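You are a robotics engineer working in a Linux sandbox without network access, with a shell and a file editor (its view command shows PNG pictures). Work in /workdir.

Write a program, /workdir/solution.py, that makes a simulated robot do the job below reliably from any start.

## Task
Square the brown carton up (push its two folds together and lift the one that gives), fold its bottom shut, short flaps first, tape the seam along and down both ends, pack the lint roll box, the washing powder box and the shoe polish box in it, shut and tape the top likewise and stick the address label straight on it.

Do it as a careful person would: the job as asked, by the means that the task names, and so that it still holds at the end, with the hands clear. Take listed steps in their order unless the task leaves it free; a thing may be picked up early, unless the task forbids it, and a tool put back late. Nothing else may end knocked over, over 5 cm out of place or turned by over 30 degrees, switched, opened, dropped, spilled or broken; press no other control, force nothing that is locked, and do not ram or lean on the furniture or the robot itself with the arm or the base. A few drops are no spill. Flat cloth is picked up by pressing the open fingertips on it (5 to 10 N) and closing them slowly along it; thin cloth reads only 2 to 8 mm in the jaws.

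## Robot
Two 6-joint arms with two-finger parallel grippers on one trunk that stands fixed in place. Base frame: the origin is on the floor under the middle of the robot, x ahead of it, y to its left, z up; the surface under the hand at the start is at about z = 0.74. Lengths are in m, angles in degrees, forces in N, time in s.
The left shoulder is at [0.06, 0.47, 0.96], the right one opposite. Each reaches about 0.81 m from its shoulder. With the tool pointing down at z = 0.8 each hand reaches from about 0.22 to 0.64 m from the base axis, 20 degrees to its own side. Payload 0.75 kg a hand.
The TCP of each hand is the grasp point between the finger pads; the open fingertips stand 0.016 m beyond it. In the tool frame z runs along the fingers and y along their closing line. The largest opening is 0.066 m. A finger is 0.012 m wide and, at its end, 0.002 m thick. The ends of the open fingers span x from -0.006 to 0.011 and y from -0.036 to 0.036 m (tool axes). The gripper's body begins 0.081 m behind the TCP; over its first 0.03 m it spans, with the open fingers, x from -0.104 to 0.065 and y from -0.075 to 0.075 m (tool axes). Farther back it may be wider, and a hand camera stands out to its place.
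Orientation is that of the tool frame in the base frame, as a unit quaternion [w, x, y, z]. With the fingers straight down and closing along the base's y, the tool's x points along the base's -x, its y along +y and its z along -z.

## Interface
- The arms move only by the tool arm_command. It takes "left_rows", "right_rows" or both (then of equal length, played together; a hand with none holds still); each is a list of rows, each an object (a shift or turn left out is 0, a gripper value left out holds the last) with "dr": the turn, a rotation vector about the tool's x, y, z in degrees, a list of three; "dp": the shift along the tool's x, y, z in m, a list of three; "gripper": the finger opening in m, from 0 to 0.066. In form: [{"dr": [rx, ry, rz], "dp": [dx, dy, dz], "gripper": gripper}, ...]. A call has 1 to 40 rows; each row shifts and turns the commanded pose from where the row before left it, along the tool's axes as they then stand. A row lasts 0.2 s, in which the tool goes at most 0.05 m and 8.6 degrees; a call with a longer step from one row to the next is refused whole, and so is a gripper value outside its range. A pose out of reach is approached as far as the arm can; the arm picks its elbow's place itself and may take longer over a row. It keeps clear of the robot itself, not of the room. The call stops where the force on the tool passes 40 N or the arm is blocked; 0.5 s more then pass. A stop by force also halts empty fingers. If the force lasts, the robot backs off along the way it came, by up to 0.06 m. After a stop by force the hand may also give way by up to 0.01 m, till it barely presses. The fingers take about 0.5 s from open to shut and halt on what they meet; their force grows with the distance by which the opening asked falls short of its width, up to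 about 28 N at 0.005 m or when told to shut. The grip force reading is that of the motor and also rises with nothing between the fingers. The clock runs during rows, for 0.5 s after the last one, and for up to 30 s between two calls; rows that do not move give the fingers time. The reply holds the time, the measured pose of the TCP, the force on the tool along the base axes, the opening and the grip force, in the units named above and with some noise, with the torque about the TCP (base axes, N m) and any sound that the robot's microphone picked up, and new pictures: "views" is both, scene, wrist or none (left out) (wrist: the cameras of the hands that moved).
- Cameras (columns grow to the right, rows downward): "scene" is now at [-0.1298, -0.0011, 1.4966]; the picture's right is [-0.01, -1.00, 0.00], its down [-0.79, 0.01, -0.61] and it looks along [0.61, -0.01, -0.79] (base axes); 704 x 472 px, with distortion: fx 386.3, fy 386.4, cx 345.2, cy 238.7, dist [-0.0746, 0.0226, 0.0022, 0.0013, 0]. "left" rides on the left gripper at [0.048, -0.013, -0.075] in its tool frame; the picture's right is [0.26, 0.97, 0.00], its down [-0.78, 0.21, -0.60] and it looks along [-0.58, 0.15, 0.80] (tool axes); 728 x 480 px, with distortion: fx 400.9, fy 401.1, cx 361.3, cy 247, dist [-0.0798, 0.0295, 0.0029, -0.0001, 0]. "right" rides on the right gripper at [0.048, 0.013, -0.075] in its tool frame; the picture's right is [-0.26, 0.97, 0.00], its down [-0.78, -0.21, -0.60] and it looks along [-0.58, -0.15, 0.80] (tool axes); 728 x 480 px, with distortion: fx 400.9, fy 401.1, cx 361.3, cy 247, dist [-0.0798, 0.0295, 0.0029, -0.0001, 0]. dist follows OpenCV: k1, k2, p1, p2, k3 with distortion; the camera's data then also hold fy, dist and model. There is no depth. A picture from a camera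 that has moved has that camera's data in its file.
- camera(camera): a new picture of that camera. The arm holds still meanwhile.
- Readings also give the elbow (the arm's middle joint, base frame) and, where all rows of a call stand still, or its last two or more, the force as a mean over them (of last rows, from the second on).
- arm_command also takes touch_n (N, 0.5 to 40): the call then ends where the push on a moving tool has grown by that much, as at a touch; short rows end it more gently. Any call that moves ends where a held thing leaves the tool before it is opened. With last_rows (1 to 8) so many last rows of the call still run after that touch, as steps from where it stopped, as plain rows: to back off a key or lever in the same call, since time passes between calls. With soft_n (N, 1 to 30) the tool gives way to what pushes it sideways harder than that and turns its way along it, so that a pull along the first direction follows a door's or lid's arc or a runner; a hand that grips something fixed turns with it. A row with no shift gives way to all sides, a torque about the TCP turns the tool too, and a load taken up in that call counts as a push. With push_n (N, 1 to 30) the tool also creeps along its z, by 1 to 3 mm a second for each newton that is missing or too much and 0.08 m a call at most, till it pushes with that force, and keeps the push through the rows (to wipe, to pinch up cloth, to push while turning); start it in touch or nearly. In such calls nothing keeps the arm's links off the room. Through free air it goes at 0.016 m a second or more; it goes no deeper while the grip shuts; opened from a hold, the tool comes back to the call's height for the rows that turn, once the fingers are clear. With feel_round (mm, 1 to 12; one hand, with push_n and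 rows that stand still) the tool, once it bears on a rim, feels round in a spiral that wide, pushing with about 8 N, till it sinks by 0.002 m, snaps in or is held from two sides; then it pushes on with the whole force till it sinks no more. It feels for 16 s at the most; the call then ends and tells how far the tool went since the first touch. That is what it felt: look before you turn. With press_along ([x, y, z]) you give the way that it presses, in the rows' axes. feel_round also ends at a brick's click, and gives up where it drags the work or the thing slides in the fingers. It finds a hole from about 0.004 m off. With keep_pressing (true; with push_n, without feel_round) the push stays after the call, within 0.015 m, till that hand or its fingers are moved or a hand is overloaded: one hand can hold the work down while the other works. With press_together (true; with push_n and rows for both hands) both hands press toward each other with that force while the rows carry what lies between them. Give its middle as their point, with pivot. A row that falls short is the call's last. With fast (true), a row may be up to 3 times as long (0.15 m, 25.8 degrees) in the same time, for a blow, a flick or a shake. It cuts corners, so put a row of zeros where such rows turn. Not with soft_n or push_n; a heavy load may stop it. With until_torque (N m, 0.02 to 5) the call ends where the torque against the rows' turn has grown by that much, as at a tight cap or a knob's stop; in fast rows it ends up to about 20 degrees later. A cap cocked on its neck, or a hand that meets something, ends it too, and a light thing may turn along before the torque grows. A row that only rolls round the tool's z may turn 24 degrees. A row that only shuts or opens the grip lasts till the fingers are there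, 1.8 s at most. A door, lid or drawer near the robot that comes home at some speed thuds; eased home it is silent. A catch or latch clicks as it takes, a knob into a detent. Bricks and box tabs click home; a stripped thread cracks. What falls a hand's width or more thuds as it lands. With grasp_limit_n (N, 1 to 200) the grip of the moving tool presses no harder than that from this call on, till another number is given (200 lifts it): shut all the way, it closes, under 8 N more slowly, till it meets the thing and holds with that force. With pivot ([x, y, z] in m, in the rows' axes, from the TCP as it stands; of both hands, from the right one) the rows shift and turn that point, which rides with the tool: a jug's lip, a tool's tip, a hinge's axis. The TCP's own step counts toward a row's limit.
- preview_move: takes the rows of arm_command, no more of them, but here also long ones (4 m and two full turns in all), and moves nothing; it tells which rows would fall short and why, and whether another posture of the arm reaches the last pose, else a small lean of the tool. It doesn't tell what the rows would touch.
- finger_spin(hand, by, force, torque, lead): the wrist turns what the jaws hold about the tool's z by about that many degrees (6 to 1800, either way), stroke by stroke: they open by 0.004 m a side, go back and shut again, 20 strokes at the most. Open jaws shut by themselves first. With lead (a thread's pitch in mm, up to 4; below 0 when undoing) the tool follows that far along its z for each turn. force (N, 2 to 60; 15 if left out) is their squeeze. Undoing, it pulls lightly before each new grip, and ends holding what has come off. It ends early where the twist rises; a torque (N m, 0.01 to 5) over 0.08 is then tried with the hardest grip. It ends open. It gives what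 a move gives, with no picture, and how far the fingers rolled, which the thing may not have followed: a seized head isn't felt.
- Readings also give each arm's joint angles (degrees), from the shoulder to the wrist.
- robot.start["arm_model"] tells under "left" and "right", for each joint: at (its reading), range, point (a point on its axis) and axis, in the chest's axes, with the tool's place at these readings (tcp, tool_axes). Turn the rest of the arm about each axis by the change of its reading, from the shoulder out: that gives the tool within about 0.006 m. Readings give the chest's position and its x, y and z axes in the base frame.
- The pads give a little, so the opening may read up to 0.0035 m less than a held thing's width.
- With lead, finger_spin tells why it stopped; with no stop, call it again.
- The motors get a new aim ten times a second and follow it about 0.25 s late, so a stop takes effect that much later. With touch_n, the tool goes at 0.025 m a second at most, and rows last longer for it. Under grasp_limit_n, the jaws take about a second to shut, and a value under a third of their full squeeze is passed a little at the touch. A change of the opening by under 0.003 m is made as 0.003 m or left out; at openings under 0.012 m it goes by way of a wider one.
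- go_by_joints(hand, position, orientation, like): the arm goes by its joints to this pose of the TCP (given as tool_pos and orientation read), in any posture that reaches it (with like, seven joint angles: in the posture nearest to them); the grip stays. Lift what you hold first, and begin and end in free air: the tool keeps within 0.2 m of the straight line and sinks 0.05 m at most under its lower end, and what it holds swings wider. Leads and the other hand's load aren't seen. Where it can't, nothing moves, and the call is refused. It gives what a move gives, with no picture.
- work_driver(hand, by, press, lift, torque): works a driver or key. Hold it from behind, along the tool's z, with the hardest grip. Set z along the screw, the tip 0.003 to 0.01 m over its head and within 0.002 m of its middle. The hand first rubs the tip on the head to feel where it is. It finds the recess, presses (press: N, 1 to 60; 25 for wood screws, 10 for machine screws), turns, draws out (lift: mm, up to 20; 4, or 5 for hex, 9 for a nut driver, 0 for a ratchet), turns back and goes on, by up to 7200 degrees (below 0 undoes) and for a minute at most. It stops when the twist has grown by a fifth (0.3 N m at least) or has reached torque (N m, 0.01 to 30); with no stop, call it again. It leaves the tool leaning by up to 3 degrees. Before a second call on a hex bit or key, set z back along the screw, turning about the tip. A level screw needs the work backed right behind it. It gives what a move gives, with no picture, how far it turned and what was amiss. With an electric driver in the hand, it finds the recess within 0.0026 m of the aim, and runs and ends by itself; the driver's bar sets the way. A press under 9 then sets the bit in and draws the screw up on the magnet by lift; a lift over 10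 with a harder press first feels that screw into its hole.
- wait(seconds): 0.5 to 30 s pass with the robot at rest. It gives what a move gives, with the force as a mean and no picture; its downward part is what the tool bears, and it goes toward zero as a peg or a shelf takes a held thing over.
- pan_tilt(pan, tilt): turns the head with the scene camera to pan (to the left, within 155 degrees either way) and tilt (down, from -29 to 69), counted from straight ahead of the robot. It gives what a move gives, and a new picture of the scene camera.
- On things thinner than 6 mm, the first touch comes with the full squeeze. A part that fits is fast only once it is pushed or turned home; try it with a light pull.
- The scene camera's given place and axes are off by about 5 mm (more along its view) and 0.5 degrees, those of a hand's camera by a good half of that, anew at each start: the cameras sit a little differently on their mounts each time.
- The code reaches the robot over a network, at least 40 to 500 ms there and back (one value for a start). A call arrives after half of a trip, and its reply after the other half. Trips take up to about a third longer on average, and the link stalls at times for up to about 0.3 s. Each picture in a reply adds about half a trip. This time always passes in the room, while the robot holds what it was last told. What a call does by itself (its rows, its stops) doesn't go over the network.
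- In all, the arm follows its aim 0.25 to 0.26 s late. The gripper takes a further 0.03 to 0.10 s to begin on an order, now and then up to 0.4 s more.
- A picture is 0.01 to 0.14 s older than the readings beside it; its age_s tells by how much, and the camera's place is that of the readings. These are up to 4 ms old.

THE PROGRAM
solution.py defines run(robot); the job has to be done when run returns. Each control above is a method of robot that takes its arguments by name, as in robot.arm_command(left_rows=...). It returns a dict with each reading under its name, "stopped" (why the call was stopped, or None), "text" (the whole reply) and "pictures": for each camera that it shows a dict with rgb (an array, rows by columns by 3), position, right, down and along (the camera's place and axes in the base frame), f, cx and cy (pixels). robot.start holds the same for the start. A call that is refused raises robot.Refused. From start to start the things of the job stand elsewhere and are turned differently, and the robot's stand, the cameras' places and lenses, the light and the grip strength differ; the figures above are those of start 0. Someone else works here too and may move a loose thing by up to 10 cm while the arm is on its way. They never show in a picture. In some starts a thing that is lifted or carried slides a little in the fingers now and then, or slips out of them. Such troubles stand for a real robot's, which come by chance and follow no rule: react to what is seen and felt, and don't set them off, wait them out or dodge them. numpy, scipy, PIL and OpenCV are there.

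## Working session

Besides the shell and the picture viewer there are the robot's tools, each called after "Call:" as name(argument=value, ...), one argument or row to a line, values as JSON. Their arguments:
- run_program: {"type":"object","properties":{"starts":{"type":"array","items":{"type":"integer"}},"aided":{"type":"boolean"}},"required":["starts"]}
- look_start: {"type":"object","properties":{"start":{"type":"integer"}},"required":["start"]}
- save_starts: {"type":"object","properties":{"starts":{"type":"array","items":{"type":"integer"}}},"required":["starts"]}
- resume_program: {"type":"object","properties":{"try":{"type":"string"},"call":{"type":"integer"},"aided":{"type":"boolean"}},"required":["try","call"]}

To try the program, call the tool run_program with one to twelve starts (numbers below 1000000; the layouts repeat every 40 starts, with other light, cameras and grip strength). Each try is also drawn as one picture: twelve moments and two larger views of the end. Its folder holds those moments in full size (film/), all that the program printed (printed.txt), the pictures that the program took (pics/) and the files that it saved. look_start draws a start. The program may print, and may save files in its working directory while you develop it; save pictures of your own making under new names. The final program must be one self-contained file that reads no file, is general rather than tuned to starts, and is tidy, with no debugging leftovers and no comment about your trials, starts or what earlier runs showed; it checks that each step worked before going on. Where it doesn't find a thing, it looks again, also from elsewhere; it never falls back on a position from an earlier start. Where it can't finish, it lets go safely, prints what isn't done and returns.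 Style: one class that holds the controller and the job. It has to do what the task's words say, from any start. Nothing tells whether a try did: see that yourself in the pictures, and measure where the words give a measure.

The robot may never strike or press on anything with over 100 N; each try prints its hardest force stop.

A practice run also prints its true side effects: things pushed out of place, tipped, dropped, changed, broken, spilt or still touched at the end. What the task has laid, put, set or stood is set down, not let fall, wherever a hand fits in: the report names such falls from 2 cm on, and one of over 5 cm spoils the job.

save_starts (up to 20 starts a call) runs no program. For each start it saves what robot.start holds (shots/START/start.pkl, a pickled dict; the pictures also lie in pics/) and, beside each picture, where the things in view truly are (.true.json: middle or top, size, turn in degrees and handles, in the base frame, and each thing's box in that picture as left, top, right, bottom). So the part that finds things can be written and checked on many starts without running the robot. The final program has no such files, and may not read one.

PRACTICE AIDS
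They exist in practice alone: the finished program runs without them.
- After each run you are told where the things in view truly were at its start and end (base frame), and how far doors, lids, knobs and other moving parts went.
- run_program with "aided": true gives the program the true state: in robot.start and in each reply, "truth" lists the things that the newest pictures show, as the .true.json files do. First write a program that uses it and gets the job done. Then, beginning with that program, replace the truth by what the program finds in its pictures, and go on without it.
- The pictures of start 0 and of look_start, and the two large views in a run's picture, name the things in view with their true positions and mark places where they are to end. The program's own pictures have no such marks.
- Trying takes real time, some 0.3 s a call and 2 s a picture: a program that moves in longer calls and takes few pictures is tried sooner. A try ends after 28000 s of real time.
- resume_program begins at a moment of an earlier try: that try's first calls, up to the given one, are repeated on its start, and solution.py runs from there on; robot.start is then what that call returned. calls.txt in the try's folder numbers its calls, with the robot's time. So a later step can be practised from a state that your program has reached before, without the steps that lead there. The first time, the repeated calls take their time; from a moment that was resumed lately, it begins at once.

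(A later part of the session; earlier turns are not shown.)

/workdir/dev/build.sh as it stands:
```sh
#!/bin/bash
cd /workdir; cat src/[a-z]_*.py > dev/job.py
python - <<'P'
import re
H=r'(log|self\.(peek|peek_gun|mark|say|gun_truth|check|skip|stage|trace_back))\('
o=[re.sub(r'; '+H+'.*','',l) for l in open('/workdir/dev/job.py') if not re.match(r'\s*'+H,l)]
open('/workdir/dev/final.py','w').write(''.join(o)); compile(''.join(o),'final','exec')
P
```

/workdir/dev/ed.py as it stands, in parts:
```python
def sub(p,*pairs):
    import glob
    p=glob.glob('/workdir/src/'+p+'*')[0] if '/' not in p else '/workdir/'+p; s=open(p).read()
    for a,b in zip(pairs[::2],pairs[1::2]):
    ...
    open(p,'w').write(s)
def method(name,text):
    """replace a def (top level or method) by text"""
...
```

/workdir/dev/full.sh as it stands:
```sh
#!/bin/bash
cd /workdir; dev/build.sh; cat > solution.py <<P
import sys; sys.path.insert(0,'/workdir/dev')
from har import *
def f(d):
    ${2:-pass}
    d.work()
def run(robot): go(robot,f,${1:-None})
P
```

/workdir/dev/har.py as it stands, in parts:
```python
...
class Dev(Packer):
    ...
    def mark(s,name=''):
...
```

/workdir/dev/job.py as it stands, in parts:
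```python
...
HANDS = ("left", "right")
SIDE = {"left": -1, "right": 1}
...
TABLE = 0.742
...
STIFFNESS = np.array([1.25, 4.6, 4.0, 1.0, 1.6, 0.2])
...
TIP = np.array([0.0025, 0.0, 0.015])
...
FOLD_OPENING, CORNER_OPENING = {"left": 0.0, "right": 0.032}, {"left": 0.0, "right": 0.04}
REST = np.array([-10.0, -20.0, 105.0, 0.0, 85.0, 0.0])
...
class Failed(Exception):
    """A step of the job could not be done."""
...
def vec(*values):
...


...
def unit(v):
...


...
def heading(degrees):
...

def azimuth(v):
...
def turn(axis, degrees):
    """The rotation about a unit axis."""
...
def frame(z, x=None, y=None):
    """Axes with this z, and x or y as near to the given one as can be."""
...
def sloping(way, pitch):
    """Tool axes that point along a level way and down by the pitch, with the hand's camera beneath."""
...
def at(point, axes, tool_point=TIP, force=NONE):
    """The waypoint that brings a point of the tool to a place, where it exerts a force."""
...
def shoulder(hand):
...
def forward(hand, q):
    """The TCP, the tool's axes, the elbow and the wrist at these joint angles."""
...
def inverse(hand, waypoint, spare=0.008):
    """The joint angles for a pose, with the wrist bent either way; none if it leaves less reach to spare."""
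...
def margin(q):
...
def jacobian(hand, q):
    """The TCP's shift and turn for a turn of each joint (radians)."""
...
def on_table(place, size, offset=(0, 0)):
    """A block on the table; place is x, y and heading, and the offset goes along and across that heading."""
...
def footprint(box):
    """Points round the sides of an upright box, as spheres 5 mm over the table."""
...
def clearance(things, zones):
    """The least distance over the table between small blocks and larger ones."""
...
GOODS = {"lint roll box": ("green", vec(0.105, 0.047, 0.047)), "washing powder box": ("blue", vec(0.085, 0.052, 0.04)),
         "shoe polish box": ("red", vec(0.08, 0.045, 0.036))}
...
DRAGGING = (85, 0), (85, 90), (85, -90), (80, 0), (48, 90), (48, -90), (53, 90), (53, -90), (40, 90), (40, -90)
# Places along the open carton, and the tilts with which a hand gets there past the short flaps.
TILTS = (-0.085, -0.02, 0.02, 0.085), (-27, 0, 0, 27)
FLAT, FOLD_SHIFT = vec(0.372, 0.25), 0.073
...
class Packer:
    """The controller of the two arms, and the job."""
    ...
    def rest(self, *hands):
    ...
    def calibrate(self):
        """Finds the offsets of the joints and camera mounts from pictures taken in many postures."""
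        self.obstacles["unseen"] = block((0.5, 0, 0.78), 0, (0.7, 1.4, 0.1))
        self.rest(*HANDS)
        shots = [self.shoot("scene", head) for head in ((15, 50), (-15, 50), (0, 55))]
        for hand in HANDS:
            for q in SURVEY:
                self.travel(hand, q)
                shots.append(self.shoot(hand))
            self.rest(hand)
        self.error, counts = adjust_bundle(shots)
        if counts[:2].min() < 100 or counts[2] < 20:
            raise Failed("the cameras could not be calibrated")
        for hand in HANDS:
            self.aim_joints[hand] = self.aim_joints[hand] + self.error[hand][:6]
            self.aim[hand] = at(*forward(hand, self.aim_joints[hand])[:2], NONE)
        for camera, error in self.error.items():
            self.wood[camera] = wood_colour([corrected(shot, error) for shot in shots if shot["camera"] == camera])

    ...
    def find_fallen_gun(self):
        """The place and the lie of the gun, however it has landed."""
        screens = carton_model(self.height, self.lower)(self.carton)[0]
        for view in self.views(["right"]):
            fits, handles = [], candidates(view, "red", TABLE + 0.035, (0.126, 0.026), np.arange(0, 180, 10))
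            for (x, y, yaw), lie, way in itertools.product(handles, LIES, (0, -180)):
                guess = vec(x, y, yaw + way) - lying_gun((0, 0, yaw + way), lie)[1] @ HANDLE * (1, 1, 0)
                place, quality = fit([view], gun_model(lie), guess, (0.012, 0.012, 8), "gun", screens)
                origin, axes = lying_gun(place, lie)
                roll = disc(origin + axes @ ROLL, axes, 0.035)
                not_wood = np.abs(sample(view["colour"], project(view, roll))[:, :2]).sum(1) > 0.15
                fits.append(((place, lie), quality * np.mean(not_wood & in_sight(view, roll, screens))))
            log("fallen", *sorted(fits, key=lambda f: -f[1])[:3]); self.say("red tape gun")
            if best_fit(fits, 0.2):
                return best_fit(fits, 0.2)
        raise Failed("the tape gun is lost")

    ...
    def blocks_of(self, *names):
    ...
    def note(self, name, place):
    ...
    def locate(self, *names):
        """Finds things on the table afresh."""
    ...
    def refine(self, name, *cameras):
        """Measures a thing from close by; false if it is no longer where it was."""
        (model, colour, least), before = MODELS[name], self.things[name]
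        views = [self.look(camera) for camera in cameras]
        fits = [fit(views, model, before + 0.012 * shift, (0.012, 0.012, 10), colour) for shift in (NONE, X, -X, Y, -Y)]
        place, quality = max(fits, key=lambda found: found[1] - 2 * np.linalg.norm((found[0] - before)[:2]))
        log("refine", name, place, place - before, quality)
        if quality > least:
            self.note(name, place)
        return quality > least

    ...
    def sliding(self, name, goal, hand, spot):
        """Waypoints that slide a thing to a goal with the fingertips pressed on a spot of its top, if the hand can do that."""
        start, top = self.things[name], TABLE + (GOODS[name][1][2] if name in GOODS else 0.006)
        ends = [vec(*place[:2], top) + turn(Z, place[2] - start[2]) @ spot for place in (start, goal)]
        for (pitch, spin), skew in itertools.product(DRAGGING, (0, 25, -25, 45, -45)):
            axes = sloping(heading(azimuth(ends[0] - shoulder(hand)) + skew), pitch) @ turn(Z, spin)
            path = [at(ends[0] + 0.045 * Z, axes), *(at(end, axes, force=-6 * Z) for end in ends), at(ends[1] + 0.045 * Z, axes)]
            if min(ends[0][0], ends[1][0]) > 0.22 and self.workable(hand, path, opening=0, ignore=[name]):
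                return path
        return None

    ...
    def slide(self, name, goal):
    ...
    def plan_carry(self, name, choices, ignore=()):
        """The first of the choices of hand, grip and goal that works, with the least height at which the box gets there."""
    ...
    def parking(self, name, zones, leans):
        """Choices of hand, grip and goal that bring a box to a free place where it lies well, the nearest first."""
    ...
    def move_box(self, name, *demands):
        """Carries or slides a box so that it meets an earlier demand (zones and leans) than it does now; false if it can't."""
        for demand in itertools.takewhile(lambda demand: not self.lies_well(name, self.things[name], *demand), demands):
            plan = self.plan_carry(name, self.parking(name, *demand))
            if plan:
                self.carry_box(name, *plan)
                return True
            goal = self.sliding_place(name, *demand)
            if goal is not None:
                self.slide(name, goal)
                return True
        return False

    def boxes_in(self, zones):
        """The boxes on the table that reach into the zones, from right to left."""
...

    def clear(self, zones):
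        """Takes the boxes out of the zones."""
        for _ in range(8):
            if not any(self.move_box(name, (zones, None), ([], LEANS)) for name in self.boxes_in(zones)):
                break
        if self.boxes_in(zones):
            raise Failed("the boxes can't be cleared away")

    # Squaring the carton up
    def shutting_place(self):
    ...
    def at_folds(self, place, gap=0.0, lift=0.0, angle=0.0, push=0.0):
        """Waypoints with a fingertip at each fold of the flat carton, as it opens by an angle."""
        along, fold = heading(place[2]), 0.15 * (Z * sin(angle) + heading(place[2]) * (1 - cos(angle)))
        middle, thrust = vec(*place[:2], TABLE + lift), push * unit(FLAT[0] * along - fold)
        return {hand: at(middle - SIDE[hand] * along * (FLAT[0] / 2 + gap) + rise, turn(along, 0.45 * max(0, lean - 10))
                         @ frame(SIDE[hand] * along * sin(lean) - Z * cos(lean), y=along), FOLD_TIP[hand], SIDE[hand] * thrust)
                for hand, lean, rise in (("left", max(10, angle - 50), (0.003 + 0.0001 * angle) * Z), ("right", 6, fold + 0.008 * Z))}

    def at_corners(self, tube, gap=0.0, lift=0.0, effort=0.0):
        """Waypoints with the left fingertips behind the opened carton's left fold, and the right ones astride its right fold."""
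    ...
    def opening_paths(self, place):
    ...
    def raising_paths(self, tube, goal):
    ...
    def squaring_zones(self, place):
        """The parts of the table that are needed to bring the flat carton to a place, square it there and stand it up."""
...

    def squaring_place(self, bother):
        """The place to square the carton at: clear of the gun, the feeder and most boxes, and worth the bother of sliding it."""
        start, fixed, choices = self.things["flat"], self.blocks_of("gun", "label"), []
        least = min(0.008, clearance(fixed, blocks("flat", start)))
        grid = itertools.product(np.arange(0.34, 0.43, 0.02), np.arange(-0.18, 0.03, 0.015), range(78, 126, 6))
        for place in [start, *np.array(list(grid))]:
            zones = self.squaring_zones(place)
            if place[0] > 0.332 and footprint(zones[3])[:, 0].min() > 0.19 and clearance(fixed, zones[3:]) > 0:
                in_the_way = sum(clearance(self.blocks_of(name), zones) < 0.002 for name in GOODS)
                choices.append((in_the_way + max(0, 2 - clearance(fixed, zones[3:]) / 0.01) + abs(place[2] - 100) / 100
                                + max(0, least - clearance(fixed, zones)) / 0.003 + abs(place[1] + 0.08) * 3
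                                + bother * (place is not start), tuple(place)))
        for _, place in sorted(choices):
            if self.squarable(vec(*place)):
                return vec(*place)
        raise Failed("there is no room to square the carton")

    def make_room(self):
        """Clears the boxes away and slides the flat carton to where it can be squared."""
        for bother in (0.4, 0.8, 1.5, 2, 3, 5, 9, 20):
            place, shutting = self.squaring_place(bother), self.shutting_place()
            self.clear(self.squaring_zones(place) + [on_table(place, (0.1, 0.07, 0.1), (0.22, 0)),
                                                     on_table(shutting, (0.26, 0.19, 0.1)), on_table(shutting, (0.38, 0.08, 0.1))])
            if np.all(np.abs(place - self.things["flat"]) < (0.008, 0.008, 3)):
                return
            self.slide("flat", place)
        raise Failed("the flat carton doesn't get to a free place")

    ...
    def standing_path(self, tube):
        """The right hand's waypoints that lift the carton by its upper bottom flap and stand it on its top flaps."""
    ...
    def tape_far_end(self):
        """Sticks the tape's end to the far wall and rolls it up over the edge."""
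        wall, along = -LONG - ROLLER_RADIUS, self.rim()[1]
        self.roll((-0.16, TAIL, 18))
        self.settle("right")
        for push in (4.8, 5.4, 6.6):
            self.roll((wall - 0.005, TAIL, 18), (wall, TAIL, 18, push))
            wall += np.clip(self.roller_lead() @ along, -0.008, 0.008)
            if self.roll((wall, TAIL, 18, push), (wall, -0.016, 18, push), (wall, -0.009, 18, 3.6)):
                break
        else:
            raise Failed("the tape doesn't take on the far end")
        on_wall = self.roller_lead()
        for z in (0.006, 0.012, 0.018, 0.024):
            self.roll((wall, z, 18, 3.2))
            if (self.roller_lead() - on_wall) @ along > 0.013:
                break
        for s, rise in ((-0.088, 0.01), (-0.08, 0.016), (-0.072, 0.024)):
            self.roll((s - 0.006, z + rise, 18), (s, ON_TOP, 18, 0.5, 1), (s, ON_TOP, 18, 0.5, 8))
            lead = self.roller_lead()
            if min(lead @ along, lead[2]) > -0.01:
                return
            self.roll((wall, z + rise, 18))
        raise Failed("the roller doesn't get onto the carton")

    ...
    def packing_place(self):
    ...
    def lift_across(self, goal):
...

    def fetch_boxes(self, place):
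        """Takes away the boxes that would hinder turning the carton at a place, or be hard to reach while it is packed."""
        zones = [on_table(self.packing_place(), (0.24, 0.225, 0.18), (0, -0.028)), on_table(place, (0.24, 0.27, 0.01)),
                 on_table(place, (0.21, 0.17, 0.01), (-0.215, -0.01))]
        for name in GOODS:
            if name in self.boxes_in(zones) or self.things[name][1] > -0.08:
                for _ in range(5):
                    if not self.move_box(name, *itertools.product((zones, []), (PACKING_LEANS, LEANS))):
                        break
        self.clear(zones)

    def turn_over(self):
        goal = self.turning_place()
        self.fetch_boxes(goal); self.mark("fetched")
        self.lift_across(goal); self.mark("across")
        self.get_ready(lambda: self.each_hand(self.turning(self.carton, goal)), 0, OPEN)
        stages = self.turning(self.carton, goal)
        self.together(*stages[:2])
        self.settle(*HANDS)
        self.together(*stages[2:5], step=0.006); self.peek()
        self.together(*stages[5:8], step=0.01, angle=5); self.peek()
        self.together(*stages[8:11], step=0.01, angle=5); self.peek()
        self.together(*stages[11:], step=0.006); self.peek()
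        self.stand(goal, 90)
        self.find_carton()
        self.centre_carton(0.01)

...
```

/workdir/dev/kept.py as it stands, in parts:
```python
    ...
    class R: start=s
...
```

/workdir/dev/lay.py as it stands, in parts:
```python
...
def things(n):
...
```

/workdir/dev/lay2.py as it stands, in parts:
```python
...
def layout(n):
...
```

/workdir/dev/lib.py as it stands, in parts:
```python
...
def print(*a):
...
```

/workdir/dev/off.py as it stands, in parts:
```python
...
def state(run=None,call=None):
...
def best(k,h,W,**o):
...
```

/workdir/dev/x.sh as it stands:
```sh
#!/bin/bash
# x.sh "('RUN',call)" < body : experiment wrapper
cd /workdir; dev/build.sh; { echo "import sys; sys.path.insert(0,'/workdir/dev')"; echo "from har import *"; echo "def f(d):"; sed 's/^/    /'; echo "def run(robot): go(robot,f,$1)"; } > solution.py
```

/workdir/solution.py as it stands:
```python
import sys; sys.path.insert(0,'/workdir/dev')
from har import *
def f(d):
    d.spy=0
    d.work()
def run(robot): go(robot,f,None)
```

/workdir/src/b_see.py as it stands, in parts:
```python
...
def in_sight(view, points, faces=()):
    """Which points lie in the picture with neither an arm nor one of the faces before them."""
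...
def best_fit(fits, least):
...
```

```bash
cd /workdir && python - <<'E'
import sys; sys.path.insert(0,'dev')
from ed import *
sub('i_',"            if min(lead @ along, lead[2]) > -0.01:","            if lead @ along > -0.01 and lead[2] > -0.018:")
sub('e_',"""        place, quality = max(fits, key=lambda found: found[1] - 2 * np.linalg.norm((found[0] - before)[:2]))
        log("refine", name, place, place - before, quality)
        if quality > least:
            self.note(name, place)
        return quality > least""","""        place = best_fit([(place, quality - 2 * np.linalg.norm((place - before)[:2])) for place, quality in fits], least)
        log("refine", name, place, place is not None and place - before, max(quality for _, quality in fits))
        if place is not None:
            self.note(name, place)
        return place is not None""",
"fits.append(((place, lie), quality * np.mean(not_wood & in_sight(view, roll, screens))))","fits.append(((place, lie), quality * np.mean(not_wood & in_sight(view, roll, screens)) - 0.03 * (lie % 180 > 0)))")
method('clear','''
    def clear(self, zones):
        """Takes the boxes out of the zones; false if one stays more than a little inside."""
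        for _ in range(8):
            if not any(self.move_box(name, (zones, None), ([], LEANS)) for name in self.boxes_in(zones)):
                break
        return clearance([on_table(self.things[name], size - 0.025) for name, (_, size) in GOODS.items()], zones) > 0
''')
sub('f_',"""            plan = self.plan_carry(name, self.parking(name, *demand))
""","""            self.rest(*HANDS)
            plan = self.plan_carry(name, self.parking(name, *demand))
""")
method('fetch_boxes','''
    def fetch_boxes(self, zones):
        """Takes away the boxes that lie in the zones, or would be hard to reach while the carton is packed."""
        for name in GOODS:
            if name in self.boxes_in(zones) or self.things[name][1] > -0.08:
                for _ in range(5):
                    if not self.move_box(name, *itertools.product((zones, []), (PACKING_LEANS, LEANS))):
                        break
        self.clear(zones)
''')
sub('j_',"""        self.fetch_boxes(goal); self.mark("fetched")
        self.lift_across(goal); self.mark("across")
""","""        zones = [on_table(self.packing_place(), (0.24, 0.225, 0.18), (0, -0.028)), on_table(goal, (0.24, 0.27, 0.01)),
                 on_table(goal, (0.21, 0.17, 0.01), (-0.215, -0.01))]
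        self.fetch_boxes(zones); self.mark("fetched")
        self.lift_across(goal); self.mark("across")
        if not self.clear(zones):
            raise Failed("a box is in the way of turning the carton")
""")
E
grep -n "def best_fit" -A6 src/b_see.py; for r in 170_start61 170_start68 170_start55; do echo $r; sed -n '/STAGE1/,/STAGE2/p' runs/$r/log.txt | grep -v "box" | cut -c1-230; done
```

```text
181:def best_fit(fits, least):
182-    place, quality = max(fits, key=lambda found: found[1], default=(None, 0))
183-    return place if quality > least else None
184-
185-
186-def quad(centre, u, v):
187-    return np.array([centre - u - v, centre + u - v, centre + u + v, centre - u + v])
170_start61
== mark 86 STAGE1 t=142
refine flat [ 0.307 -0.123 92.099] [-0.     0.001  0.486] 0.2094469045693546
#129 l [0.303 0.03  0.754] e[ 21 -11  -6] F[ 1 -2  1] w0.000 q[61 42 84  0 49  0] r [ 0.317 -0.28   0.754] e[40 -9 -6] F[2 1 3] w0.000 q[ 36  18 131   0  26  -2] stopped in row 3 (right hand): the force on the tool passed its limi
slid flat [ 0.307 -0.123 91.613] [ 0.34  -0.135 96.   ]
#135 T carton:[0.282, -0.06, 0.742] y-74 t0 lw=2
refine flat [  0.305  -0.131 106.004] [ 0.002  0.001 -0.601] 0.18972715655327127
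#146 l [0.259 0.013 0.754] e[65  7 -6] F[-1 -1  3] w0.000 q[66 42 84  1 50 -2] r [ 0.349 -0.281  0.755] e[ 7 -8 -7] F[0 0 8] w0.000 q[ 33  21 126   0  28  -1] stopped in row 5 (right hand): the force on the tool passed its limit a
slid flat [  0.303  -0.133 106.606] [ 0.34  -0.135 96.   ]
#152 T carton:[0.28, -0.063, 0.742] y-72 t0 lw=2
refine flat [  0.306  -0.134 107.991] [ 0.001  0.001 -1.316] 0.1777923836677816
slid flat [  0.305  -0.135 109.307] [ 0.34  -0.135 96.   ]
#171 T carton:[0.337, -0.058, 0.742] y-87 t0 lw=2
== mark 171 flat t=319
refine flat [ 0.34  -0.135 93.052] [-0.003  0.    -1.58 ] 0.19284014156134646
lifts {'left': np.float64(-0.002745617877586093), 'right': np.float64(-0.0041740553836652206)}
gives -0.003909244183832983
found tube [ 0.344 -0.059 91.493  1.67 ] 0.2603388330808665
#193 T carton:[0.342, -0.059, 0.742] y-88 t0 lw=2
== mark 193 opened t=364
== mark 194 flat t=364
refine flat [ 0.344 -0.136 91.731] [-0.002 -0.001 -1.277] 0.19457604027942757
lifts {'left': np.float64(-0.003037919501269748), 'right': np.float64(-0.0040884014341472374)}
gives 0.011936466883755104
found tube [ 0.35  -0.062 90.884 20.024] 0.3005716749545163
#217 T carton:[0.347, -0.059, 0.742] y-89 t0 lw=22
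== mark 217 opened t=417
tube [ 0.353 -0.061 90.217 18.86 ] 0.26328191942293855
#223 T carton:[0.347, -0.059, 0.742] y-89 t0 lw=22
found tube [ 0.348 -0.137 91.389 77.062] 0.3061482893651331
#237 T carton:[0.35, -0.136, 0.742] y-88 t0 lw=77
== mark 237 STAGE2 t=465
== mark 990 STAGE10 t=2063
170_start68
== mark 86 STAGE1 t=141
refine flat [ 0.291 -0.115 76.323] [ 0.    -0.001  0.188] 0.2360857932171749
#118 l [0.325 0.041 0.755] e[-1 68 -7] F[-3  4  1] w0.000 q[58 41 85  0 48 -1] r [ 0.265 -0.26   0.748] e[91 60  0] F[-8 -7 24] w0.002 q[ 46  17 136   0  24  -1] stopped in row 5 (right hand): the force on the tool passed its limi
slid flat [ 0.291 -0.115 76.135] [ 0.34  -0.045 96.   ]
#124 T carton:[0.257, -0.011, 0.742] y-66 t0 lw=2
refine flat [  0.278  -0.072 113.894] [ 0.001  0.001 -0.501] 0.227399019279691
slid flat [  0.277  -0.073 114.395] [ 0.34  -0.045 96.   ]
#143 T carton:[0.336, 0.017, 0.742] y-84 t0 lw=2
== mark 143 flat t=265
refine flat [ 0.334 -0.051 96.836] [ 0.    -0.001 -0.026] 0.19280395916246346
lifts {'left': np.float64(-0.007500639699040912), 'right': np.float64(-0.005836862039690027)}
gives 0.014290086242923106
found tube [ 0.328  0.03  96.998 19.468] 0.25948356755260454
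#169 T carton:[0.336, 0.019, 0.742] y-84 t0 lw=2
== mark 169 opened t=320
tube [ 0.331  0.022 96.557 20.077] 0.24407801176396987
#175 T carton:[0.336, 0.019, 0.742] y-84 t0 lw=22
found tube [ 0.338 -0.054 95.997 79.625] 0.33000668289690727
#187 T carton:[0.346, -0.06, 0.742] y-84 t0 lw=22
== mark 187 STAGE2 t=366
170_start55
== mark 86 STAGE1 t=137
refine flat [ 0.351 -0.175 90.975] [0.001 0.    0.043] 0.24586688723268124
slid flat [ 0.351 -0.175 90.933] [ 0.34 -0.18 90.  ]
#140 T carton:[0.341, -0.101, 0.742] y-89 t0 lw=2
== mark 140 flat t=245
refine flat [ 0.338 -0.179 91.26 ] [ 0.     0.002 -0.223] 0.22744624087444396
lifts {'left': np.float64(-0.006108084750646947), 'right': np.float64(-0.006858335987608655)}
gives 0.012667777622782761
#157 l [0.336 0.009 0.742] e[-2  0  1] F[1 0 2] w0.000 q[57 47 78  7 48 53] r [ 0.343 -0.276  0.876] e[ -2 -46 -44] F[2 0 2] w0.032 q[ 31   4 119   6  53  27] stopped in row 16 (left hand): the force on the tool passed its limit a
found tube [ 0.342 -0.105 91.814 13.935] 0.3054886621075033
#163 T carton:[0.342, -0.1, 0.742] y-88 t0 lw=17
== mark 163 opened t=288
tube [ 0.342 -0.105 91.616 13.556] 0.28549396415803147
#169 T carton:[0.342, -0.1, 0.742] y-88 t0 lw=17
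found tube [ 0.337 -0.183 93.355 78.849] 0.33269140271004255
#184 T carton:[0.345, -0.18, 0.742] y-86 t0 lw=78
== mark 184 STAGE2 t=338
```

```bash
cd /workdir/dev && ./build.sh && cat > f1.py <<'E'
from off import *
def comp(h,q):
    J=jacobian(h,q); p,R,*_=forward(h,q); r=R@TIP
    Jt=J[:3]+np.cross(J[3:].T,r).T
    return np.radians(Jt@np.diag(1/STIFFNESS)@Jt.T)*1000
for h,q in (('right',[36,18,131,0,26,-2]),('right',[33,21,126,0,28,-1]),('right',[46,17,136,0,24,-1]),('left',[61,42,84,0,49,0])):
    C=comp(h,vec(*q)); print(C.ravel(),C[2,:2]/C[2,2])
k=state()
p=vec(.31,-.28,TABLE+.006)
for pitch,spin in ((85,0),(90,0),(95,0),(100,0),(105,0),(80,0),(48,90),(53,90)):
    axes=sloping(heading(azimuth(p-shoulder('right'))),pitch)@turn(Z,spin)
    for q in inverse('right',at(p,axes)):
        if margin(q)>0: C=comp('right',q); print(pitch,spin,q.round(),C[2,2].round(2),C[2,:2]/C[2,2])
E
python f1.py; cd ..; grep -h "slid flat" runs/1[5-7]*/log.txt | sed 's/slid flat//' | awk '!s[substr($0,1,14)]++' | head -40
```

```text
[1.6175 0.0151 0.5161 0.0151 1.6083 0.3749 0.5161 0.3749 0.5198] [0.9928 0.7211]
[ 1.6752 -0.1004  0.5643 -0.1004  1.7649  0.3664  0.5643  0.3664  0.5904] [0.9557 0.6206]
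[1.4948 0.1859 0.3885 0.1859 1.508  0.4022 0.3885 0.4022 0.4117] [0.9437 0.9771]
[ 3.3869  1.1403  0.425   1.1403  1.9618 -0.7667  0.425  -0.7667  1.2602] [ 0.3372 -0.6084]
85 0 [ 37.  19. 132.  -0.  24.   0.] 0.49 [1.0163 0.7724]
90 0 [ 37.  21. 128.  -0.  31.  -0.] 0.48 [0.9383 0.7131]
95 0 [ 37.  23. 124.  -0.  38.   0.] 0.47 [0.8382 0.637 ]
100 0 [ 37.  25. 120.   0.  45.  -0.] 0.47 [0.7222 0.5488]
105 0 [ 37.  28. 116.  -0.  51.   0.] 0.47 [0.5989 0.4552]
80 0 [ 37.  17. 136.  -0.  16.   0.] 0.51 [1.0692 0.8126]
48 90 [ 36.  25. 157.  -1. -44.  90.] 0.68 [0.913 0.68 ]
53 90 [ 36.  21. 155.  -1. -33.  90.] 0.66 [0.9838 0.7329]
 [  0.341  -0.113 100.642] [ 0.36  -0.105 78.   ]
 [ 0.359 -0.107 81.182] [ 0.36  -0.105 78.   ]
 [ 0.295 -0.016 69.107] [ 0.34 -0.06 96.  ]
 [ 0.31  -0.062 80.345] [ 0.34 -0.06 96.  ]
 [ 0.324 -0.058 85.763] [ 0.34 -0.06 96.  ]
 [ 0.324 -0.064 86.111] [ 0.34 -0.06 96.  ]
 [ 0.309 -0.146 78.248] [ 0.34  -0.045 84.   ]
 [ 0.323 -0.057 77.831] [ 0.34  -0.075 96.   ]
 [ 0.313 -0.073 78.951] [ 0.34  -0.075 96.   ]
 [ 0.33  -0.072 88.286] [ 0.34  -0.075 96.   ]
 [ 0.338 -0.097 99.355] [ 0.34  -0.075 96.   ]
 [ 0.367  0.044 94.049] [  0.36   -0.075 102.   ]
 [ 0.349 -0.146 95.641] [ 0.36  -0.105 96.   ]
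 [ 0.447 -0.151 89.572] [  0.36   -0.165 102.   ]
 [ 0.369 -0.16  99.584] [  0.36   -0.165 102.   ]
 [ 0.357 -0.128 97.068] [  0.36   -0.165 102.   ]
 [  0.34   -0.114 100.612] [  0.4    -0.105 120.   ]
 [  0.411  -0.11  119.128] [  0.4    -0.105 120.   ]
 [  0.392  -0.099 119.537] [  0.4    -0.105 120.   ]
 [  0.417  -0.108 121.723] [  0.4    -0.105 120.   ]
 [  0.43   -0.143 122.127] [  0.4    -0.105 120.   ]
 [  0.414  -0.113 121.032] [  0.4    -0.105 120.   ]
 [ 0.294 -0.016 69.118] [ 0.34 -0.06 96.  ]
 [ 0.322 -0.059 79.243] [ 0.34  -0.075 96.   ]
 [ 0.33  -0.04  92.416] [ 0.34  -0.075 96.   ]
 [ 0.332 -0.051 94.958] [ 0.34  -0.075 96.   ]
 [ 0.363 -0.075 93.879] [ 0.34  -0.075 96.   ]
 [ 0.331 -0.072 96.715] [ 0.34  -0.075 96.   ]
 [  0.342  -0.148 100.751] [ 0.34  -0.105 96.   ]
 [ 0.33  -0.102 95.893] [ 0.34  -0.105 96.   ]
 [  0.349  -0.122 101.793] [  0.4    -0.105 120.   ]
 [  0.386  -0.108 116.299] [  0.4    -0.105 120.   ]
 [ 0.325 -0.048 94.699] [ 0.34 -0.06 96.  ]
 [ 0.31  -0.146 78.013] [ 0.34  -0.045 84.   ]
 [ 0.342 -0.039 82.08 ] [ 0.34  -0.075 96.   ]
 [ 0.374  0.003 79.217] [  0.36   -0.075 102.   ]
 [  0.373  -0.067 106.05 ] [  0.36   -0.075 102.   ]
 [ 0.366 -0.003 81.241] [  0.36   -0.165 102.   ]
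 [ 0.364 -0.122 89.422] [ 0.36  -0.105 84.   ]
 [ 0.323 -0.046 89.758] [ 0.34 -0.06 96.  ]
```

```bash
cd /workdir/dev && cat > f1.py <<'E'
from off import *
def comp(h,q):
    J=jacobian(h,q); p,R,*_=forward(h,q); r=R@TIP
    Jt=J[:3]+np.cross(J[3:].T,r).T
    return np.radians(Jt@np.diag(1/STIFFNESS)@Jt.T)*1000
for d in (.26,.3,.34,.38,.42,.46,.5,.54,.58):
    p=vec(.06+d,-.47,TABLE+.006); o=[]
    for pitch in (48,80,85,90,95,100,110,120,130):
        axes=sloping(X,pitch)
        Q=[q for q in inverse('right',at(p,axes)) if margin(q)>0]
        if Q: C=comp('right',Q[0]); o.append(f'{pitch}:{C[2,0]/C[2,2]:.2f}/{C[2,2]:.1f}')
    print(d,*o)
E
python f1.py; grep -l push_n ../runs/*/calls.txt | head
```

```text
0.26 48:1.20/0.5 80:1.66/0.4 85:1.58/0.3 90:1.44/0.3 95:1.26/0.3 100:1.04/0.3 110:0.58/0.3 120:0.22/0.4 130:0.02/0.5
0.3 48:1.18/0.6 80:1.42/0.5 85:1.34/0.4 90:1.24/0.4 95:1.10/0.4 100:0.94/0.4 110:0.60/0.4 120:0.32/0.5 130:0.15/0.6
0.34 48:1.10/0.8 80:1.22/0.6 85:1.16/0.6 90:1.08/0.6 95:0.97/0.5 100:0.85/0.5 110:0.59/0.6 120:0.37/0.6 130:0.22/0.7
0.38 48:1.01/0.9 80:1.07/0.7 85:1.02/0.7 90:0.95/0.7 95:0.86/0.7 100:0.77/0.7 110:0.56/0.7 120:0.38/0.7 130:0.26/0.8
0.42 48:0.93/1.1 80:0.95/0.9 85:0.90/0.9 90:0.84/0.9 95:0.77/0.8 100:0.69/0.8 110:0.52/0.9 120:0.37/0.9 130:0.27/1.0
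0.46 48:0.85/1.3 80:0.84/1.1 85:0.80/1.0 90:0.75/1.0 95:0.69/1.0 100:0.62/1.0 110:0.48/1.0 120:0.35/1.1
0.5 48:0.78/1.5 80:0.75/1.3 85:0.71/1.2 90:0.67/1.2 95:0.61/1.2 100:0.55/1.2 110:0.42/1.2
0.54 48:0.71/1.7 80:0.67/1.5 85:0.63/1.4 90:0.59/1.4 95:0.54/1.4 100:0.48/1.4
0.58 48:0.65/2.0 80:0.59/1.7 85:0.56/1.7 90:0.51/1.6
```

```bash
cd /workdir && python - <<'E'
import sys; sys.path.insert(0,'dev')
from ed import *
sub('g_',"""            self.clear(self.squaring_zones(place) + [on_table(place, (0.1, 0.07, 0.1), (0.22, 0)),
                                                     on_table(shutting, (0.26, 0.19, 0.1)), on_table(shutting, (0.38, 0.08, 0.1))])
            if np.all(np.abs(place - self.things["flat"]) < (0.008, 0.008, 3)):
                return
            self.slide("flat", place)
""","""            if not self.clear(self.squaring_zones(place) + [on_table(place, (0.1, 0.07, 0.1), (0.22, 0))]
                              + [on_table(shutting, size) for size in ((0.26, 0.19, 0.1), (0.38, 0.08, 0.1))]):
                self.locate(*GOODS)
                stuck = self.boxes_in(self.squaring_zones(place))
            elif np.all(np.abs(place - self.things["flat"]) < (0.008, 0.008, 3)):
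                return
            else:
                self.slide("flat", place)
""","""        for bother in (0.4, 0.8, 1.5, 2, 3, 5, 9, 20):
            place, shutting = self.squaring_place(bother), self.shutting_place()
""","""        stuck = []
        for bother in (0.4, 0.8, 1.5, 2, 3, 5, 9, 20):
            place, shutting = self.squaring_place(bother, self.blocks_of("gun", "label", *stuck)), self.shutting_place()
""","""    def squaring_place(self, bother):
        \"\"\"The place to square the carton at: clear of the gun, the feeder and most boxes, and worth the bother of sliding it.\"\"\"
        start, fixed, choices = self.things["flat"], self.blocks_of("gun", "label"), []
""","""    def squaring_place(self, bother, fixed):
        \"\"\"The place to square the carton at: clear of the fixed blocks and most boxes, and worth the bother of sliding it.\"\"\"
        start, choices = self.things["flat"], []
""")
E
dev/x.sh "('170_start68',86)" <<'E'
import job
job.DRAGGING=((130,90),(130,-90))+job.DRAGGING
d.verbose=1; d.spy=0
d.make_room()
E
```

```text
(no output)
```

Call:
resume_program(
  try="170_start68",
  call=86,
  aided=true,
)

```text
start 68: the program ran to its end; ended at 226 s after 41 calls; force stops 0; side effects: none; picture: runs/171_start68/film.png
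truly, at the start (base frame, m): brown carton middle [0.32, -0.044, 0.742], turned -104.0 degrees; lint roll box middle [0.55, 0.141, 0.763], turned 13.0 degrees; brown carton inside top [0.277, -0.033, 0.818], turned -104.0 degrees; washing powder box middle [0.56, -0.057, 0.76], turned -170.0 degrees; shoe polish box middle [0.528, -0.167, 0.758], turned 32.0 degrees; address label middle [0.462, 0.298, 0.815], turned -89.0 degrees; brown carton back wall middle [0.282, -0.189, 0.751], turned to 178.0 degrees (shut 90.0, open 0.0); brown carton back top flap middle [0.368, -0.211, 0.751], turned to 0.0 degrees (shut 90.0, open 0.0); brown carton front top flap middle [0.406, -0.066, 0.742], turned to 0.0 degrees (shut 90.0, open 0.0); brown carton left wall middle [0.329, -0.01, 0.748], turned to 2.0 degrees (shut 90.0, open 0.0); brown carton left top flap middle [0.411, -0.031, 0.748], turned to 0.0 degrees (shut 90.0, open 0.0); brown carton back bottom flap middle [0.196, -0.167, 0.751], turned to 0.0 degrees (shut 90.0, open 0.0); brown carton front bottom flap middle [0.234, -0.022, 0.742], turned to 0.0 degrees (shut 90.0, open 0.0); brown carton left bottom flap middle [0.246, 0.011, 0.748], turned to 0.0 degrees (shut 90.0, open 0.0); red tape gun middle [0.389, -0.363, 0.769], turned 6.0 degrees; label feeder middle [0.488, 0.299, 0.777], turned -89.0 degrees
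truly, at the end (base frame, m): brown carton middle [0.343, 0.027, 0.742], turned -86.0 degrees; lint roll box middle [0.55, 0.141, 0.763], turned 13.0 degrees; brown carton inside top [0.299, 0.024, 0.818], turned -86.0 degrees; washing powder box middle [0.56, -0.057, 0.76], turned -170.0 degrees; shoe polish box middle [0.6, -0.162, 0.758], turned -34.0 degrees; address label middle [0.462, 0.298, 0.815], turned -89.0 degrees; twin castor middle [0.455, 0.533, 0.784], turned -90.0 degrees; twin castor middle [0.455, 0.609, 0.784], turned -90.0 degrees; twin castor middle [0.535, 0.533, 0.784], turned -90.0 degrees; twin castor middle [0.535, 0.609, 0.784], turned -90.0 degrees; red tape gun middle [0.393, -0.364, 0.769], turned 4.0 degrees; castor block middle [0.495, 0.58, 0.753], turned -90.0 degrees; label feeder middle [0.488, 0.299, 0.777], turned -89.0 degrees
truly, parts that move: brown carton back wall turns from 90 (shut) to 0 (open) degrees: 178 at the start, 178 to 178 on the way, 178 at the end; brown carton back top flap turns from 90 (shut) to 0 (open) degrees: 0 at the start, 0 to 0 on the way, -0 at the end; brown carton front top flap turns from 90 (shut) to 0 (open) degrees: 0 at the start, 0 to 0 on the way, 0 at the end; brown carton left wall turns from 90 (shut) to 0 (open) degrees: 2 at the start, 2 to 2 on the way, 2 at the end; brown carton left top flap turns from 90 (shut) to 0 (open) degrees: 0 at the start, 0 to 0 on the way, 0 at the end; brown carton back bottom flap turns from 90 (shut) to 0 (open) degrees: 0 at the start, 0 to 0 on the way, 0 at the end; brown carton front bottom flap turns from 90 (shut) to 0 (open) degrees: 0 at the start, 0 to 0 on the way, 0 at the end; brown carton left bottom flap turns from 90 (shut) to 0 (open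) degrees: 0 at the start, 0 to 0 on the way, 0 at the end
```

```bash
cd /workdir && grep -A14 "refine flat" runs/171*/log.txt | cut -c1-200 | tail -40
```

```text
refine flat [ 0.295 -0.113 78.554] [0.005 0.002 2.419] 0.20535088584292008
#117 l [0.328 0.035 0.766] e[ 0  1 -3] F[ 0 -1  2] w0.000 q[58 42 82  0 52  0] r [ 0.254 -0.264  0.764] e[-1 -1 -1] F[-3 -3  3] w0.000 q[ 46  38 103   0  79  90]
#118 l [0.328 0.036 0.763] e[0 0 0] F[1 0 2] w0.000 q[58 42 82  0 51  0]
#119 l [0.328 0.036 0.749] e[ 0  0 -1] F[ 0  1 14] w0.000 q[58 43 82  0 49  0] r [ 0.254 -0.265  0.75 ] e[ 0  0 -2] F[-3 -3 21] w0.000 q[ 46  40 103   0  78  90]
#120 l [0.316 0.104 0.748] e[8 5 0] F[ 1 -6  6] w0.000 q[ 55  34 101   1  39  -5] r [ 0.353 -0.2    0.751] e[ 4  0 -3] F[-8 -8 12] w0.000 q[44 57 65 -2 98 87]
#121 l [0.323 0.108 0.749] e[ 1  1 -1] F[-3  1  4] w0.000 q[ 54  34 101   1  40  -7]
#122 l [0.329 0.115 0.79 ] e[-5 -6  3] F[ 0 -1 -4] w0.000 q[ 53  29 100   1  46  -7] r [ 0.355 -0.2    0.791] e[1 1 2] F[ 7  6 -4] w0.000 q[ 43  52  66  -2 102  87]
slid flat [ 0.291 -0.115 76.135] [ 0.34  -0.045 96.   ]
#123 l [0.342 0.526 1.078] e[ -18 -417 -285] F[5 2 2] w0.000 q[-11 -20 105   0  85  -2]
#125 r [ 0.345 -0.517  1.076] e[  20  323 -287] F[3 0 3] w0.000 q[ -9 -20 105   0  85   1]
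#127 T carton:[0.343, 0.027, 0.742] y-86 t0 lw=2
```

```bash
cd /workdir && python - <<'E'
import sys; sys.path.insert(0,'dev')
from ed import *
sub('f_',"""        for (pitch, spin), skew in itertools.product(DRAGGING, (0, 25, -25, 45, -45)):
""","""        outward = np.linalg.norm(spot) > 0.14 and (ends[1] - ends[0]) @ unit(ends[0] - shoulder(hand)) > 0.005
        for (pitch, spin), skew in itertools.product(TRAILING + DRAGGING if outward else DRAGGING, (0, 25, -25, 45, -45)):
""")
sub('c_',"""# Places along the open""","""# Pushed away from the shoulder, an upright finger digs in, while a trailing one doesn't.
TRAILING = (130, 90), (127, -90)
# Places along the open""")
E
dev/build.sh; cd dev; cat > f1.py <<'E'
from off import *
from lay2 import layout
k=state(); k.aim_joints={h:REST.copy() for h in HANDS}
L=layout(39); print(L)
for a,p in L.items(): k.note(a,p)
fixed=k.blocks_of('gun','label')
grid = itertools.product(np.arange(0.34, 0.43, 0.02), np.arange(-0.18, 0.03, 0.015), range(78, 126, 6))
for place in np.array(list(grid)):
    zones=k.squaring_zones(place)
    if footprint(zones[3])[:, 0].min() > 0.19 and clearance(fixed, zones[3:]) > 0:
        opened, square = (vec(*(place + shift * heading(place[2])), angle) for shift, angle in ((FOLD_SHIFT, 22), (-0.01, 92)))
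        print(place,round(clearance(fixed, zones[3:])*1000),[best(k,h,P[h],ignore=["flat", *GOODS], opening=FOLD_OPENING[h],partner=False) for P in (k.opening_paths(place), k.raising_paths(opened, square)) for h in HANDS],best(k,'right',k.standing_path(vec(*(place - 0.04 * heading(place[2])), 80))))
E
python f1.py
```

```text
{'flat': array([ 0.2947, -0.1158, 89.    ]), 'gun': array([  0.474,  -0.493, -11.   ]), 'lint roll box': array([ 0.515, -0.108, -4.   ]), 'washing powder box': array([ 0.58 , -0.287, 87.   ]), 'shoe polish box': array([ 0.485, -0.291, 85.   ]), 'label': array([ 0.442,  0.122, 30.   ])}
[ 0.34 -0.18 84.  ] 15 [(1.0, 7), (1.0, 19), (1.0, -3), (1.0, 55)] (0.81, 31)
[ 0.34 -0.18 90.  ] 15 [(1.0, 10), (1.0, 19), (1.0, 4), (1.0, 55)] (0.81, 32)
[ 0.34 -0.18 96.  ] 15 [(1.0, 13), (1.0, 19), (1.0, -7), (1.0, 55)] (0.81, 34)
[ 0.34  -0.165 84.   ] 15 [(1.0, 4), (1.0, 19), (1.0, -10), (1.0, 55)] (0.81, 31)
[ 0.34  -0.165 90.   ] 15 [(1.0, 7), (1.0, 19), (1.0, -4), (1.0, 55)] (0.81, 32)
[ 0.34  -0.165 96.   ] 10 [(1.0, 13), (1.0, 19), (1.0, -9), (1.0, 55)] (0.81, 34)
[ 0.34 -0.15 84.  ] 11 [(1.0, -2), (1.0, 19), (1.0, -12), (1.0, 55)] (0.81, 31)
[ 0.34 -0.15 90.  ] 5 [(1.0, 7), (1.0, 19), (1.0, -9), (1.0, 55)] (0.81, 32)
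[ 0.36 -0.18 78.  ] 4 [(1.0, -14), (1.0, 19), (0.51, -16), (1.0, 55)] (0.81, 34)
[ 0.36 -0.18 84.  ] 8 [(1.0, -4), (1.0, 19), (0.87, -12), (1.0, 55)] (0.81, 35)
[ 0.36 -0.18 90.  ] 15 [(1.0, 7), (1.0, 19), (1.0, 0), (1.0, 55)] (0.81, 37)
[ 0.36 -0.18 96.  ] 15 [(1.0, 13), (1.0, 19), (1.0, -2), (1.0, 55)] (0.81, 40)
[  0.36  -0.18 102.  ] 15 [(1.0, 13), (1.0, 19), (1.0, -9), (1.0, 55)] (0.81, 42)
[ 0.36  -0.165 84.   ] 1 [(1.0, -10), (1.0, 19), (1.0, -20), (1.0, 55)] (0.81, 35)
[ 0.36  -0.165 90.   ] 15 [(1.0, 7), (1.0, 19), (1.0, -7), (1.0, 55)] (0.81, 37)
[ 0.36  -0.165 96.   ] 12 [(1.0, 11), (1.0, 19), (1.0, -8), (1.0, 55)] (0.81, 40)
[  0.36   -0.165 102.   ] 3 [(1.0, 13), (1.0, 19), (1.0, -9), (1.0, 55)] (0.81, 42)
[ 0.36 -0.15 90.  ] 5 [(1.0, 0), (1.0, 19), (1.0, -12), (1.0, 55)] (0.81, 37)
[ 0.38 -0.18 90.  ] 10 [(1.0, -2), (1.0, 19), (0.99, -12), (1.0, 55)] (0.81, 42)
[ 0.38 -0.18 96.  ] 15 [(1.0, 7), (1.0, 19), (1.0, 4), (1.0, 55)] (0.81, 45)
[  0.38  -0.18 102.  ] 15 [(1.0, 13), (1.0, 19), (1.0, -7), (1.0, 55)] (0.81, 47)
[  0.38  -0.18 108.  ] 11 [(1.0, 13), (1.0, 19), (0.95, -9), (1.0, 54)] (0.81, 24)
[  0.38  -0.18 114.  ] 3 [(1.0, 13), (1.0, 19), (0.67, -3), (1.0, 53)] (0.74, 6)
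[ 0.38  -0.165 90.   ] 4 [(1.0, -8), (1.0, 19), (1.0, -17), (1.0, 55)] (0.81, 42)
[ 0.38  -0.165 96.   ] 15 [(1.0, 7), (1.0, 19), (1.0, -4), (1.0, 55)] (0.81, 45)
[  0.38   -0.165 102.   ] 7 [(1.0, 13), (1.0, 19), (1.0, -9), (1.0, 55)] (0.81, 49)
[ 0.4  -0.18 96.  ] 11 [(1.0, 2), (1.0, 19), (1.0, -10), (1.0, 55)] (0.81, 52)
[  0.4   -0.18 102.  ] 15 [(1.0, 12), (1.0, 19), (1.0, -1), (1.0, 52)] (0.81, 48)
[  0.4   -0.18 108.  ] 15 [(1.0, 13), (1.0, 19), (1.0, -9), (1.0, 48)] (0.81, 27)
[  0.4   -0.18 114.  ] 7 [(1.0, 13), (1.0, 19), (0.75, -9), (1.0, 52)] None
[  0.4   -0.18 120.  ] 4 [(1.0, 13), (1.0, 19), None, (1.0, 55)] None
[ 0.4   -0.165 96.   ] 5 [(1.0, -4), (1.0, 19), (1.0, -14), (1.0, 55)] (0.81, 52)
[  0.4    -0.165 102.   ] 11 [(1.0, 8), (1.0, 19), (1.0, -8), (1.0, 55)] (0.81, 54)
[  0.4    -0.165 108.   ] 3 [(1.0, 13), (1.0, 19), (1.0, -9), (1.0, 55)] (0.81, 38)
[ 0.42 -0.18 78.  ] 4 [(0.44, -2), (1.0, 19), None, (1.0, 55)] (0.81, 53)
[  0.42  -0.18 102.  ] 14 [(1.0, 7), (1.0, 19), (1.0, -5), (1.0, 46)] (0.81, 51)
[  0.42  -0.18 108.  ] 15 [(1.0, 13), (1.0, 19), (1.0, -5), (1.0, 46)] (0.81, 33)
[  0.42  -0.18 114.  ] 15 [(1.0, 13), (1.0, 19), (0.83, -9), (1.0, 54)] None
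[  0.42  -0.18 120.  ] 5 [(1.0, 13), (1.0, 19), (0.56, -9), (1.0, 55)] (0.26, 21)
[  0.42   -0.165 102.   ] 7 [(1.0, 0), (1.0, 19), (1.0, -11), (1.0, 54)] (0.81, 61)
[  0.42   -0.165 108.   ] 9 [(1.0, 13), (1.0, 19), (1.0, -9), (1.0, 54)] (0.81, 43)
[  0.42   -0.165 114.   ] 2 [(1.0, 13), (1.0, 19), (0.83, -9), (1.0, 55)] None
[  0.42  -0.15 102.  ] 0 [(1.0, -6), (1.0, 19), (1.0, -16), (1.0, 55)] (0.81, 61)
```

```bash
cd /workdir/dev; cat > f1.py <<'E'
from off import *
from lay2 import layout
def mk(g):
    def at_folds(self, place, gap=0.0, lift=0.0, angle=0.0, push=0.0):
        along, fold = heading(place[2]), 0.15 * (Z * sin(angle) + heading(place[2]) * (1 - cos(angle)))
        middle, thrust = vec(*place[:2], TABLE + lift), push * unit(FLAT[0] * along - fold)
        return {hand: at(middle - SIDE[hand] * along * (FLAT[0] / 2 + gap) + rise, turn(along, g * max(0, lean - 10))
                         @ frame(SIDE[hand] * along * sin(lean) - Z * cos(lean), y=along), FOLD_TIP[hand], SIDE[hand] * thrust)
                for hand, lean, rise in (("left", max(10, angle - 50), (0.003 + 0.0001 * angle) * Z), ("right", 6, fold + 0.008 * Z))}
    Packer.at_folds=at_folds
for n,place in ((39,vec(.36,-.18,96)),(39,vec(.34,-.18,90))):
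  k=state(); k.aim_joints={h:REST.copy() for h in HANDS}
  for a,p in layout(n).items(): k.note(a,p)
  for g in (0,.25,.45,.7):
    mk(g)
    a=vec(*(place+FOLD_SHIFT*heading(place[2])),12); b=vec(*(place-.01*heading(place[2])),75)
    T=list(np.linspace(a,b,6))+[vec(*b[:3],84),vec(*b[:3],92)]
    print(n,place,g,[best(k,'left',[k.at_corners(t,0.012,0.01)['left']],ignore=['flat',*GOODS],opening=0,partner=False)[1] for t in T])
E
python f1.py
```

```text
39 [ 0.36 -0.18 96.  ] 0 [15, 16, 17, 18, 19, 20, 20, 17]
39 [ 0.36 -0.18 96.  ] 0.25 [15, 16, 17, 18, 19, 20, 20, 6]
39 [ 0.36 -0.18 96.  ] 0.45 [15, 16, 17, 18, 19, 20, 19, -2]
39 [ 0.36 -0.18 96.  ] 0.7 [15, 16, 17, 18, 19, 20, 13, -10]
39 [ 0.34 -0.18 90.  ] 0 [15, 16, 17, 18, 19, 20, 20, 19]
39 [ 0.34 -0.18 90.  ] 0.25 [15, 16, 17, 18, 19, 20, 20, 11]
39 [ 0.34 -0.18 90.  ] 0.45 [15, 16, 17, 18, 19, 20, 20, 4]
39 [ 0.34 -0.18 90.  ] 0.7 [15, 16, 17, 18, 19, 20, 18, -5]
```

```bash
cd /workdir && python - <<'E'
import sys; sys.path.insert(0,'dev')
from ed import *
sub('g_',"""        return {hand: at(middle - SIDE[hand] * along * (FLAT[0] / 2 + gap) + rise, turn(along, 0.45 * max(0, lean - 10))
""","""        roll = np.interp(place[2], (90, 114), (0.05, 0.45))
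        return {hand: at(middle - SIDE[hand] * along * (FLAT[0] / 2 + gap) + rise, turn(along, roll * max(0, lean - 10))
""")
E
dev/build.sh; cd dev; OMP_NUM_THREADS=1 python dry.py 11 2>&1 | grep -E "FAIL|\[|Error|OVERL|line" | cut -c1-250; cd ..; dev/full.sh "('170_start55',354)" "d.spy=0"
```

```text
2: cs sf cl sw cw Pll Pwl Psr [fold.l.label-9]
3: cs sf cl cl Pll sw Pwr Psr OVERLAP-5 
4: cs cw cl sf cl Pll Pwr Psr [fold.l.label-4]
18: cs sf sl Pll Pwr Psr [fold.l.label-8] [overbend.l.label-6]
19: cs cl Pll cw Pwr Psr [fold.l.label-7]
21: cs cw sf cl sl cl cl Plr Pwr Psr [overbend.l.label-9]
29: cl sf cw Pll Pwl cs Psr [overbend.r.gun-4]
39: cs cw cl sf Plr Pwr Psr [overbend.l.label-6]
```

Call:
resume_program(
  try="170_start55",
  call=354,
  aided=true,
)

```text
start 55: the program ran to its end; ended at 2097 s after 661 calls; force stops 1, the hardest at 40 N; side effects: none; picture: runs/172_start55/film.png
truly, at the start (base frame, m): brown carton middle [0.355, -0.095, 0.742], turned -90.0 degrees; lint roll box middle [0.576, -0.011, 0.763], turned -45.0 degrees; brown carton inside top [0.31, -0.095, 0.818], turned -90.0 degrees; washing powder box middle [0.545, -0.139, 0.76], turned -5.0 degrees; shoe polish box middle [0.574, -0.276, 0.758], turned -167.0 degrees; address label middle [0.5, 0.12, 0.815], turned -90.0 degrees; brown carton back top flap middle [0.444, -0.245, 0.751], turned to 0.0 degrees (shut 90.0, open 0.0); brown carton back wall middle [0.355, -0.245, 0.751], turned to 178.0 degrees (shut 90.0, open 0.0); brown carton left wall middle [0.355, -0.06, 0.748], turned to 2.0 degrees (shut 90.0, open 0.0); label feeder middle [0.526, 0.12, 0.777], turned -90.0 degrees; brown carton left bottom flap middle [0.27, -0.06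, 0.748], turned to 0.0 degrees (shut 90.0, open 0.0); brown carton back bottom flap middle [0.266, -0.245, 0.751], turned to 0.0 degrees (shut 90.0, open 0.0); brown carton left top flap middle [0.44, -0.06, 0.748], turned to 0.0 degrees (shut 90.0, open 0.0); brown carton front bottom flap middle [0.266, -0.095, 0.742], turned to 0.0 degrees (shut 90.0, open 0.0); brown carton front top flap middle [0.444, -0.095, 0.742], turned to 0.0 degrees (shut 90.0, open 0.0); red tape gun middle [0.394, -0.503, 0.769], turned 5.0 degrees
truly, at the end (base frame, m): address label middle [0.41, -0.118, 0.845], turned -134.0 degrees; red tape gun middle [0.387, -0.507, 0.769], turned 4.0 degrees; twin castor middle [0.505, 0.458, 0.784], turned -90.0 degrees; twin castor middle [0.505, 0.382, 0.784], turned -90.0 degrees; twin castor middle [0.585, 0.458, 0.784], turned -90.0 degrees; castor block middle [0.545, 0.43, 0.753], turned -90.0 degrees; twin castor middle [0.585, 0.382, 0.784], turned -90.0 degrees; brown carton back top flap middle [0.369, -0.164, 0.843], turned to 90.2 degrees (shut 90.0, open 0.0); brown carton back wall middle [0.342, -0.191, 0.792], turned to 91.1 degrees (shut 90.0, open 0.0)
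truly, parts that move: brown carton back top flap turns from 90 (shut) to 0 (open) degrees: 0 at the start, -1.5 to 90.3 on the way, 90.2 at the end; brown carton back wall turns from 90 (shut) to 0 (open) degrees: 178 at the start, 45 to 178 on the way, 91.1 at the end; brown carton left wall turns from 90 (shut) to 0 (open) degrees: 2 at the start, 2 to 135 on the way, 88.9 at the end; brown carton left bottom flap turns from 90 (shut) to 0 (open) degrees: 0 at the start, -14.5 to 97.6 on the way, 89.7 at the end; brown carton back bottom flap turns from 90 (shut) to 0 (open) degrees: 0 at the start, -24 to 90.3 on the way, 90 at the end; brown carton left top flap turns from 90 (shut) to 0 (open) degrees: 0 at the start, -14.5 to 97.6 on the way, 89.9 at the end; brown carton front bottom flap turns from 90 (shut) to 0 (open) degrees: 0 at the start, -1.9 to 90.3 on the way, 90 at the end; brown carton front top flap turns from 90 (shut) to 0 (open) degrees: 0 at the start, -81.7 to 90.3 on the way, 90.2 at the end
```

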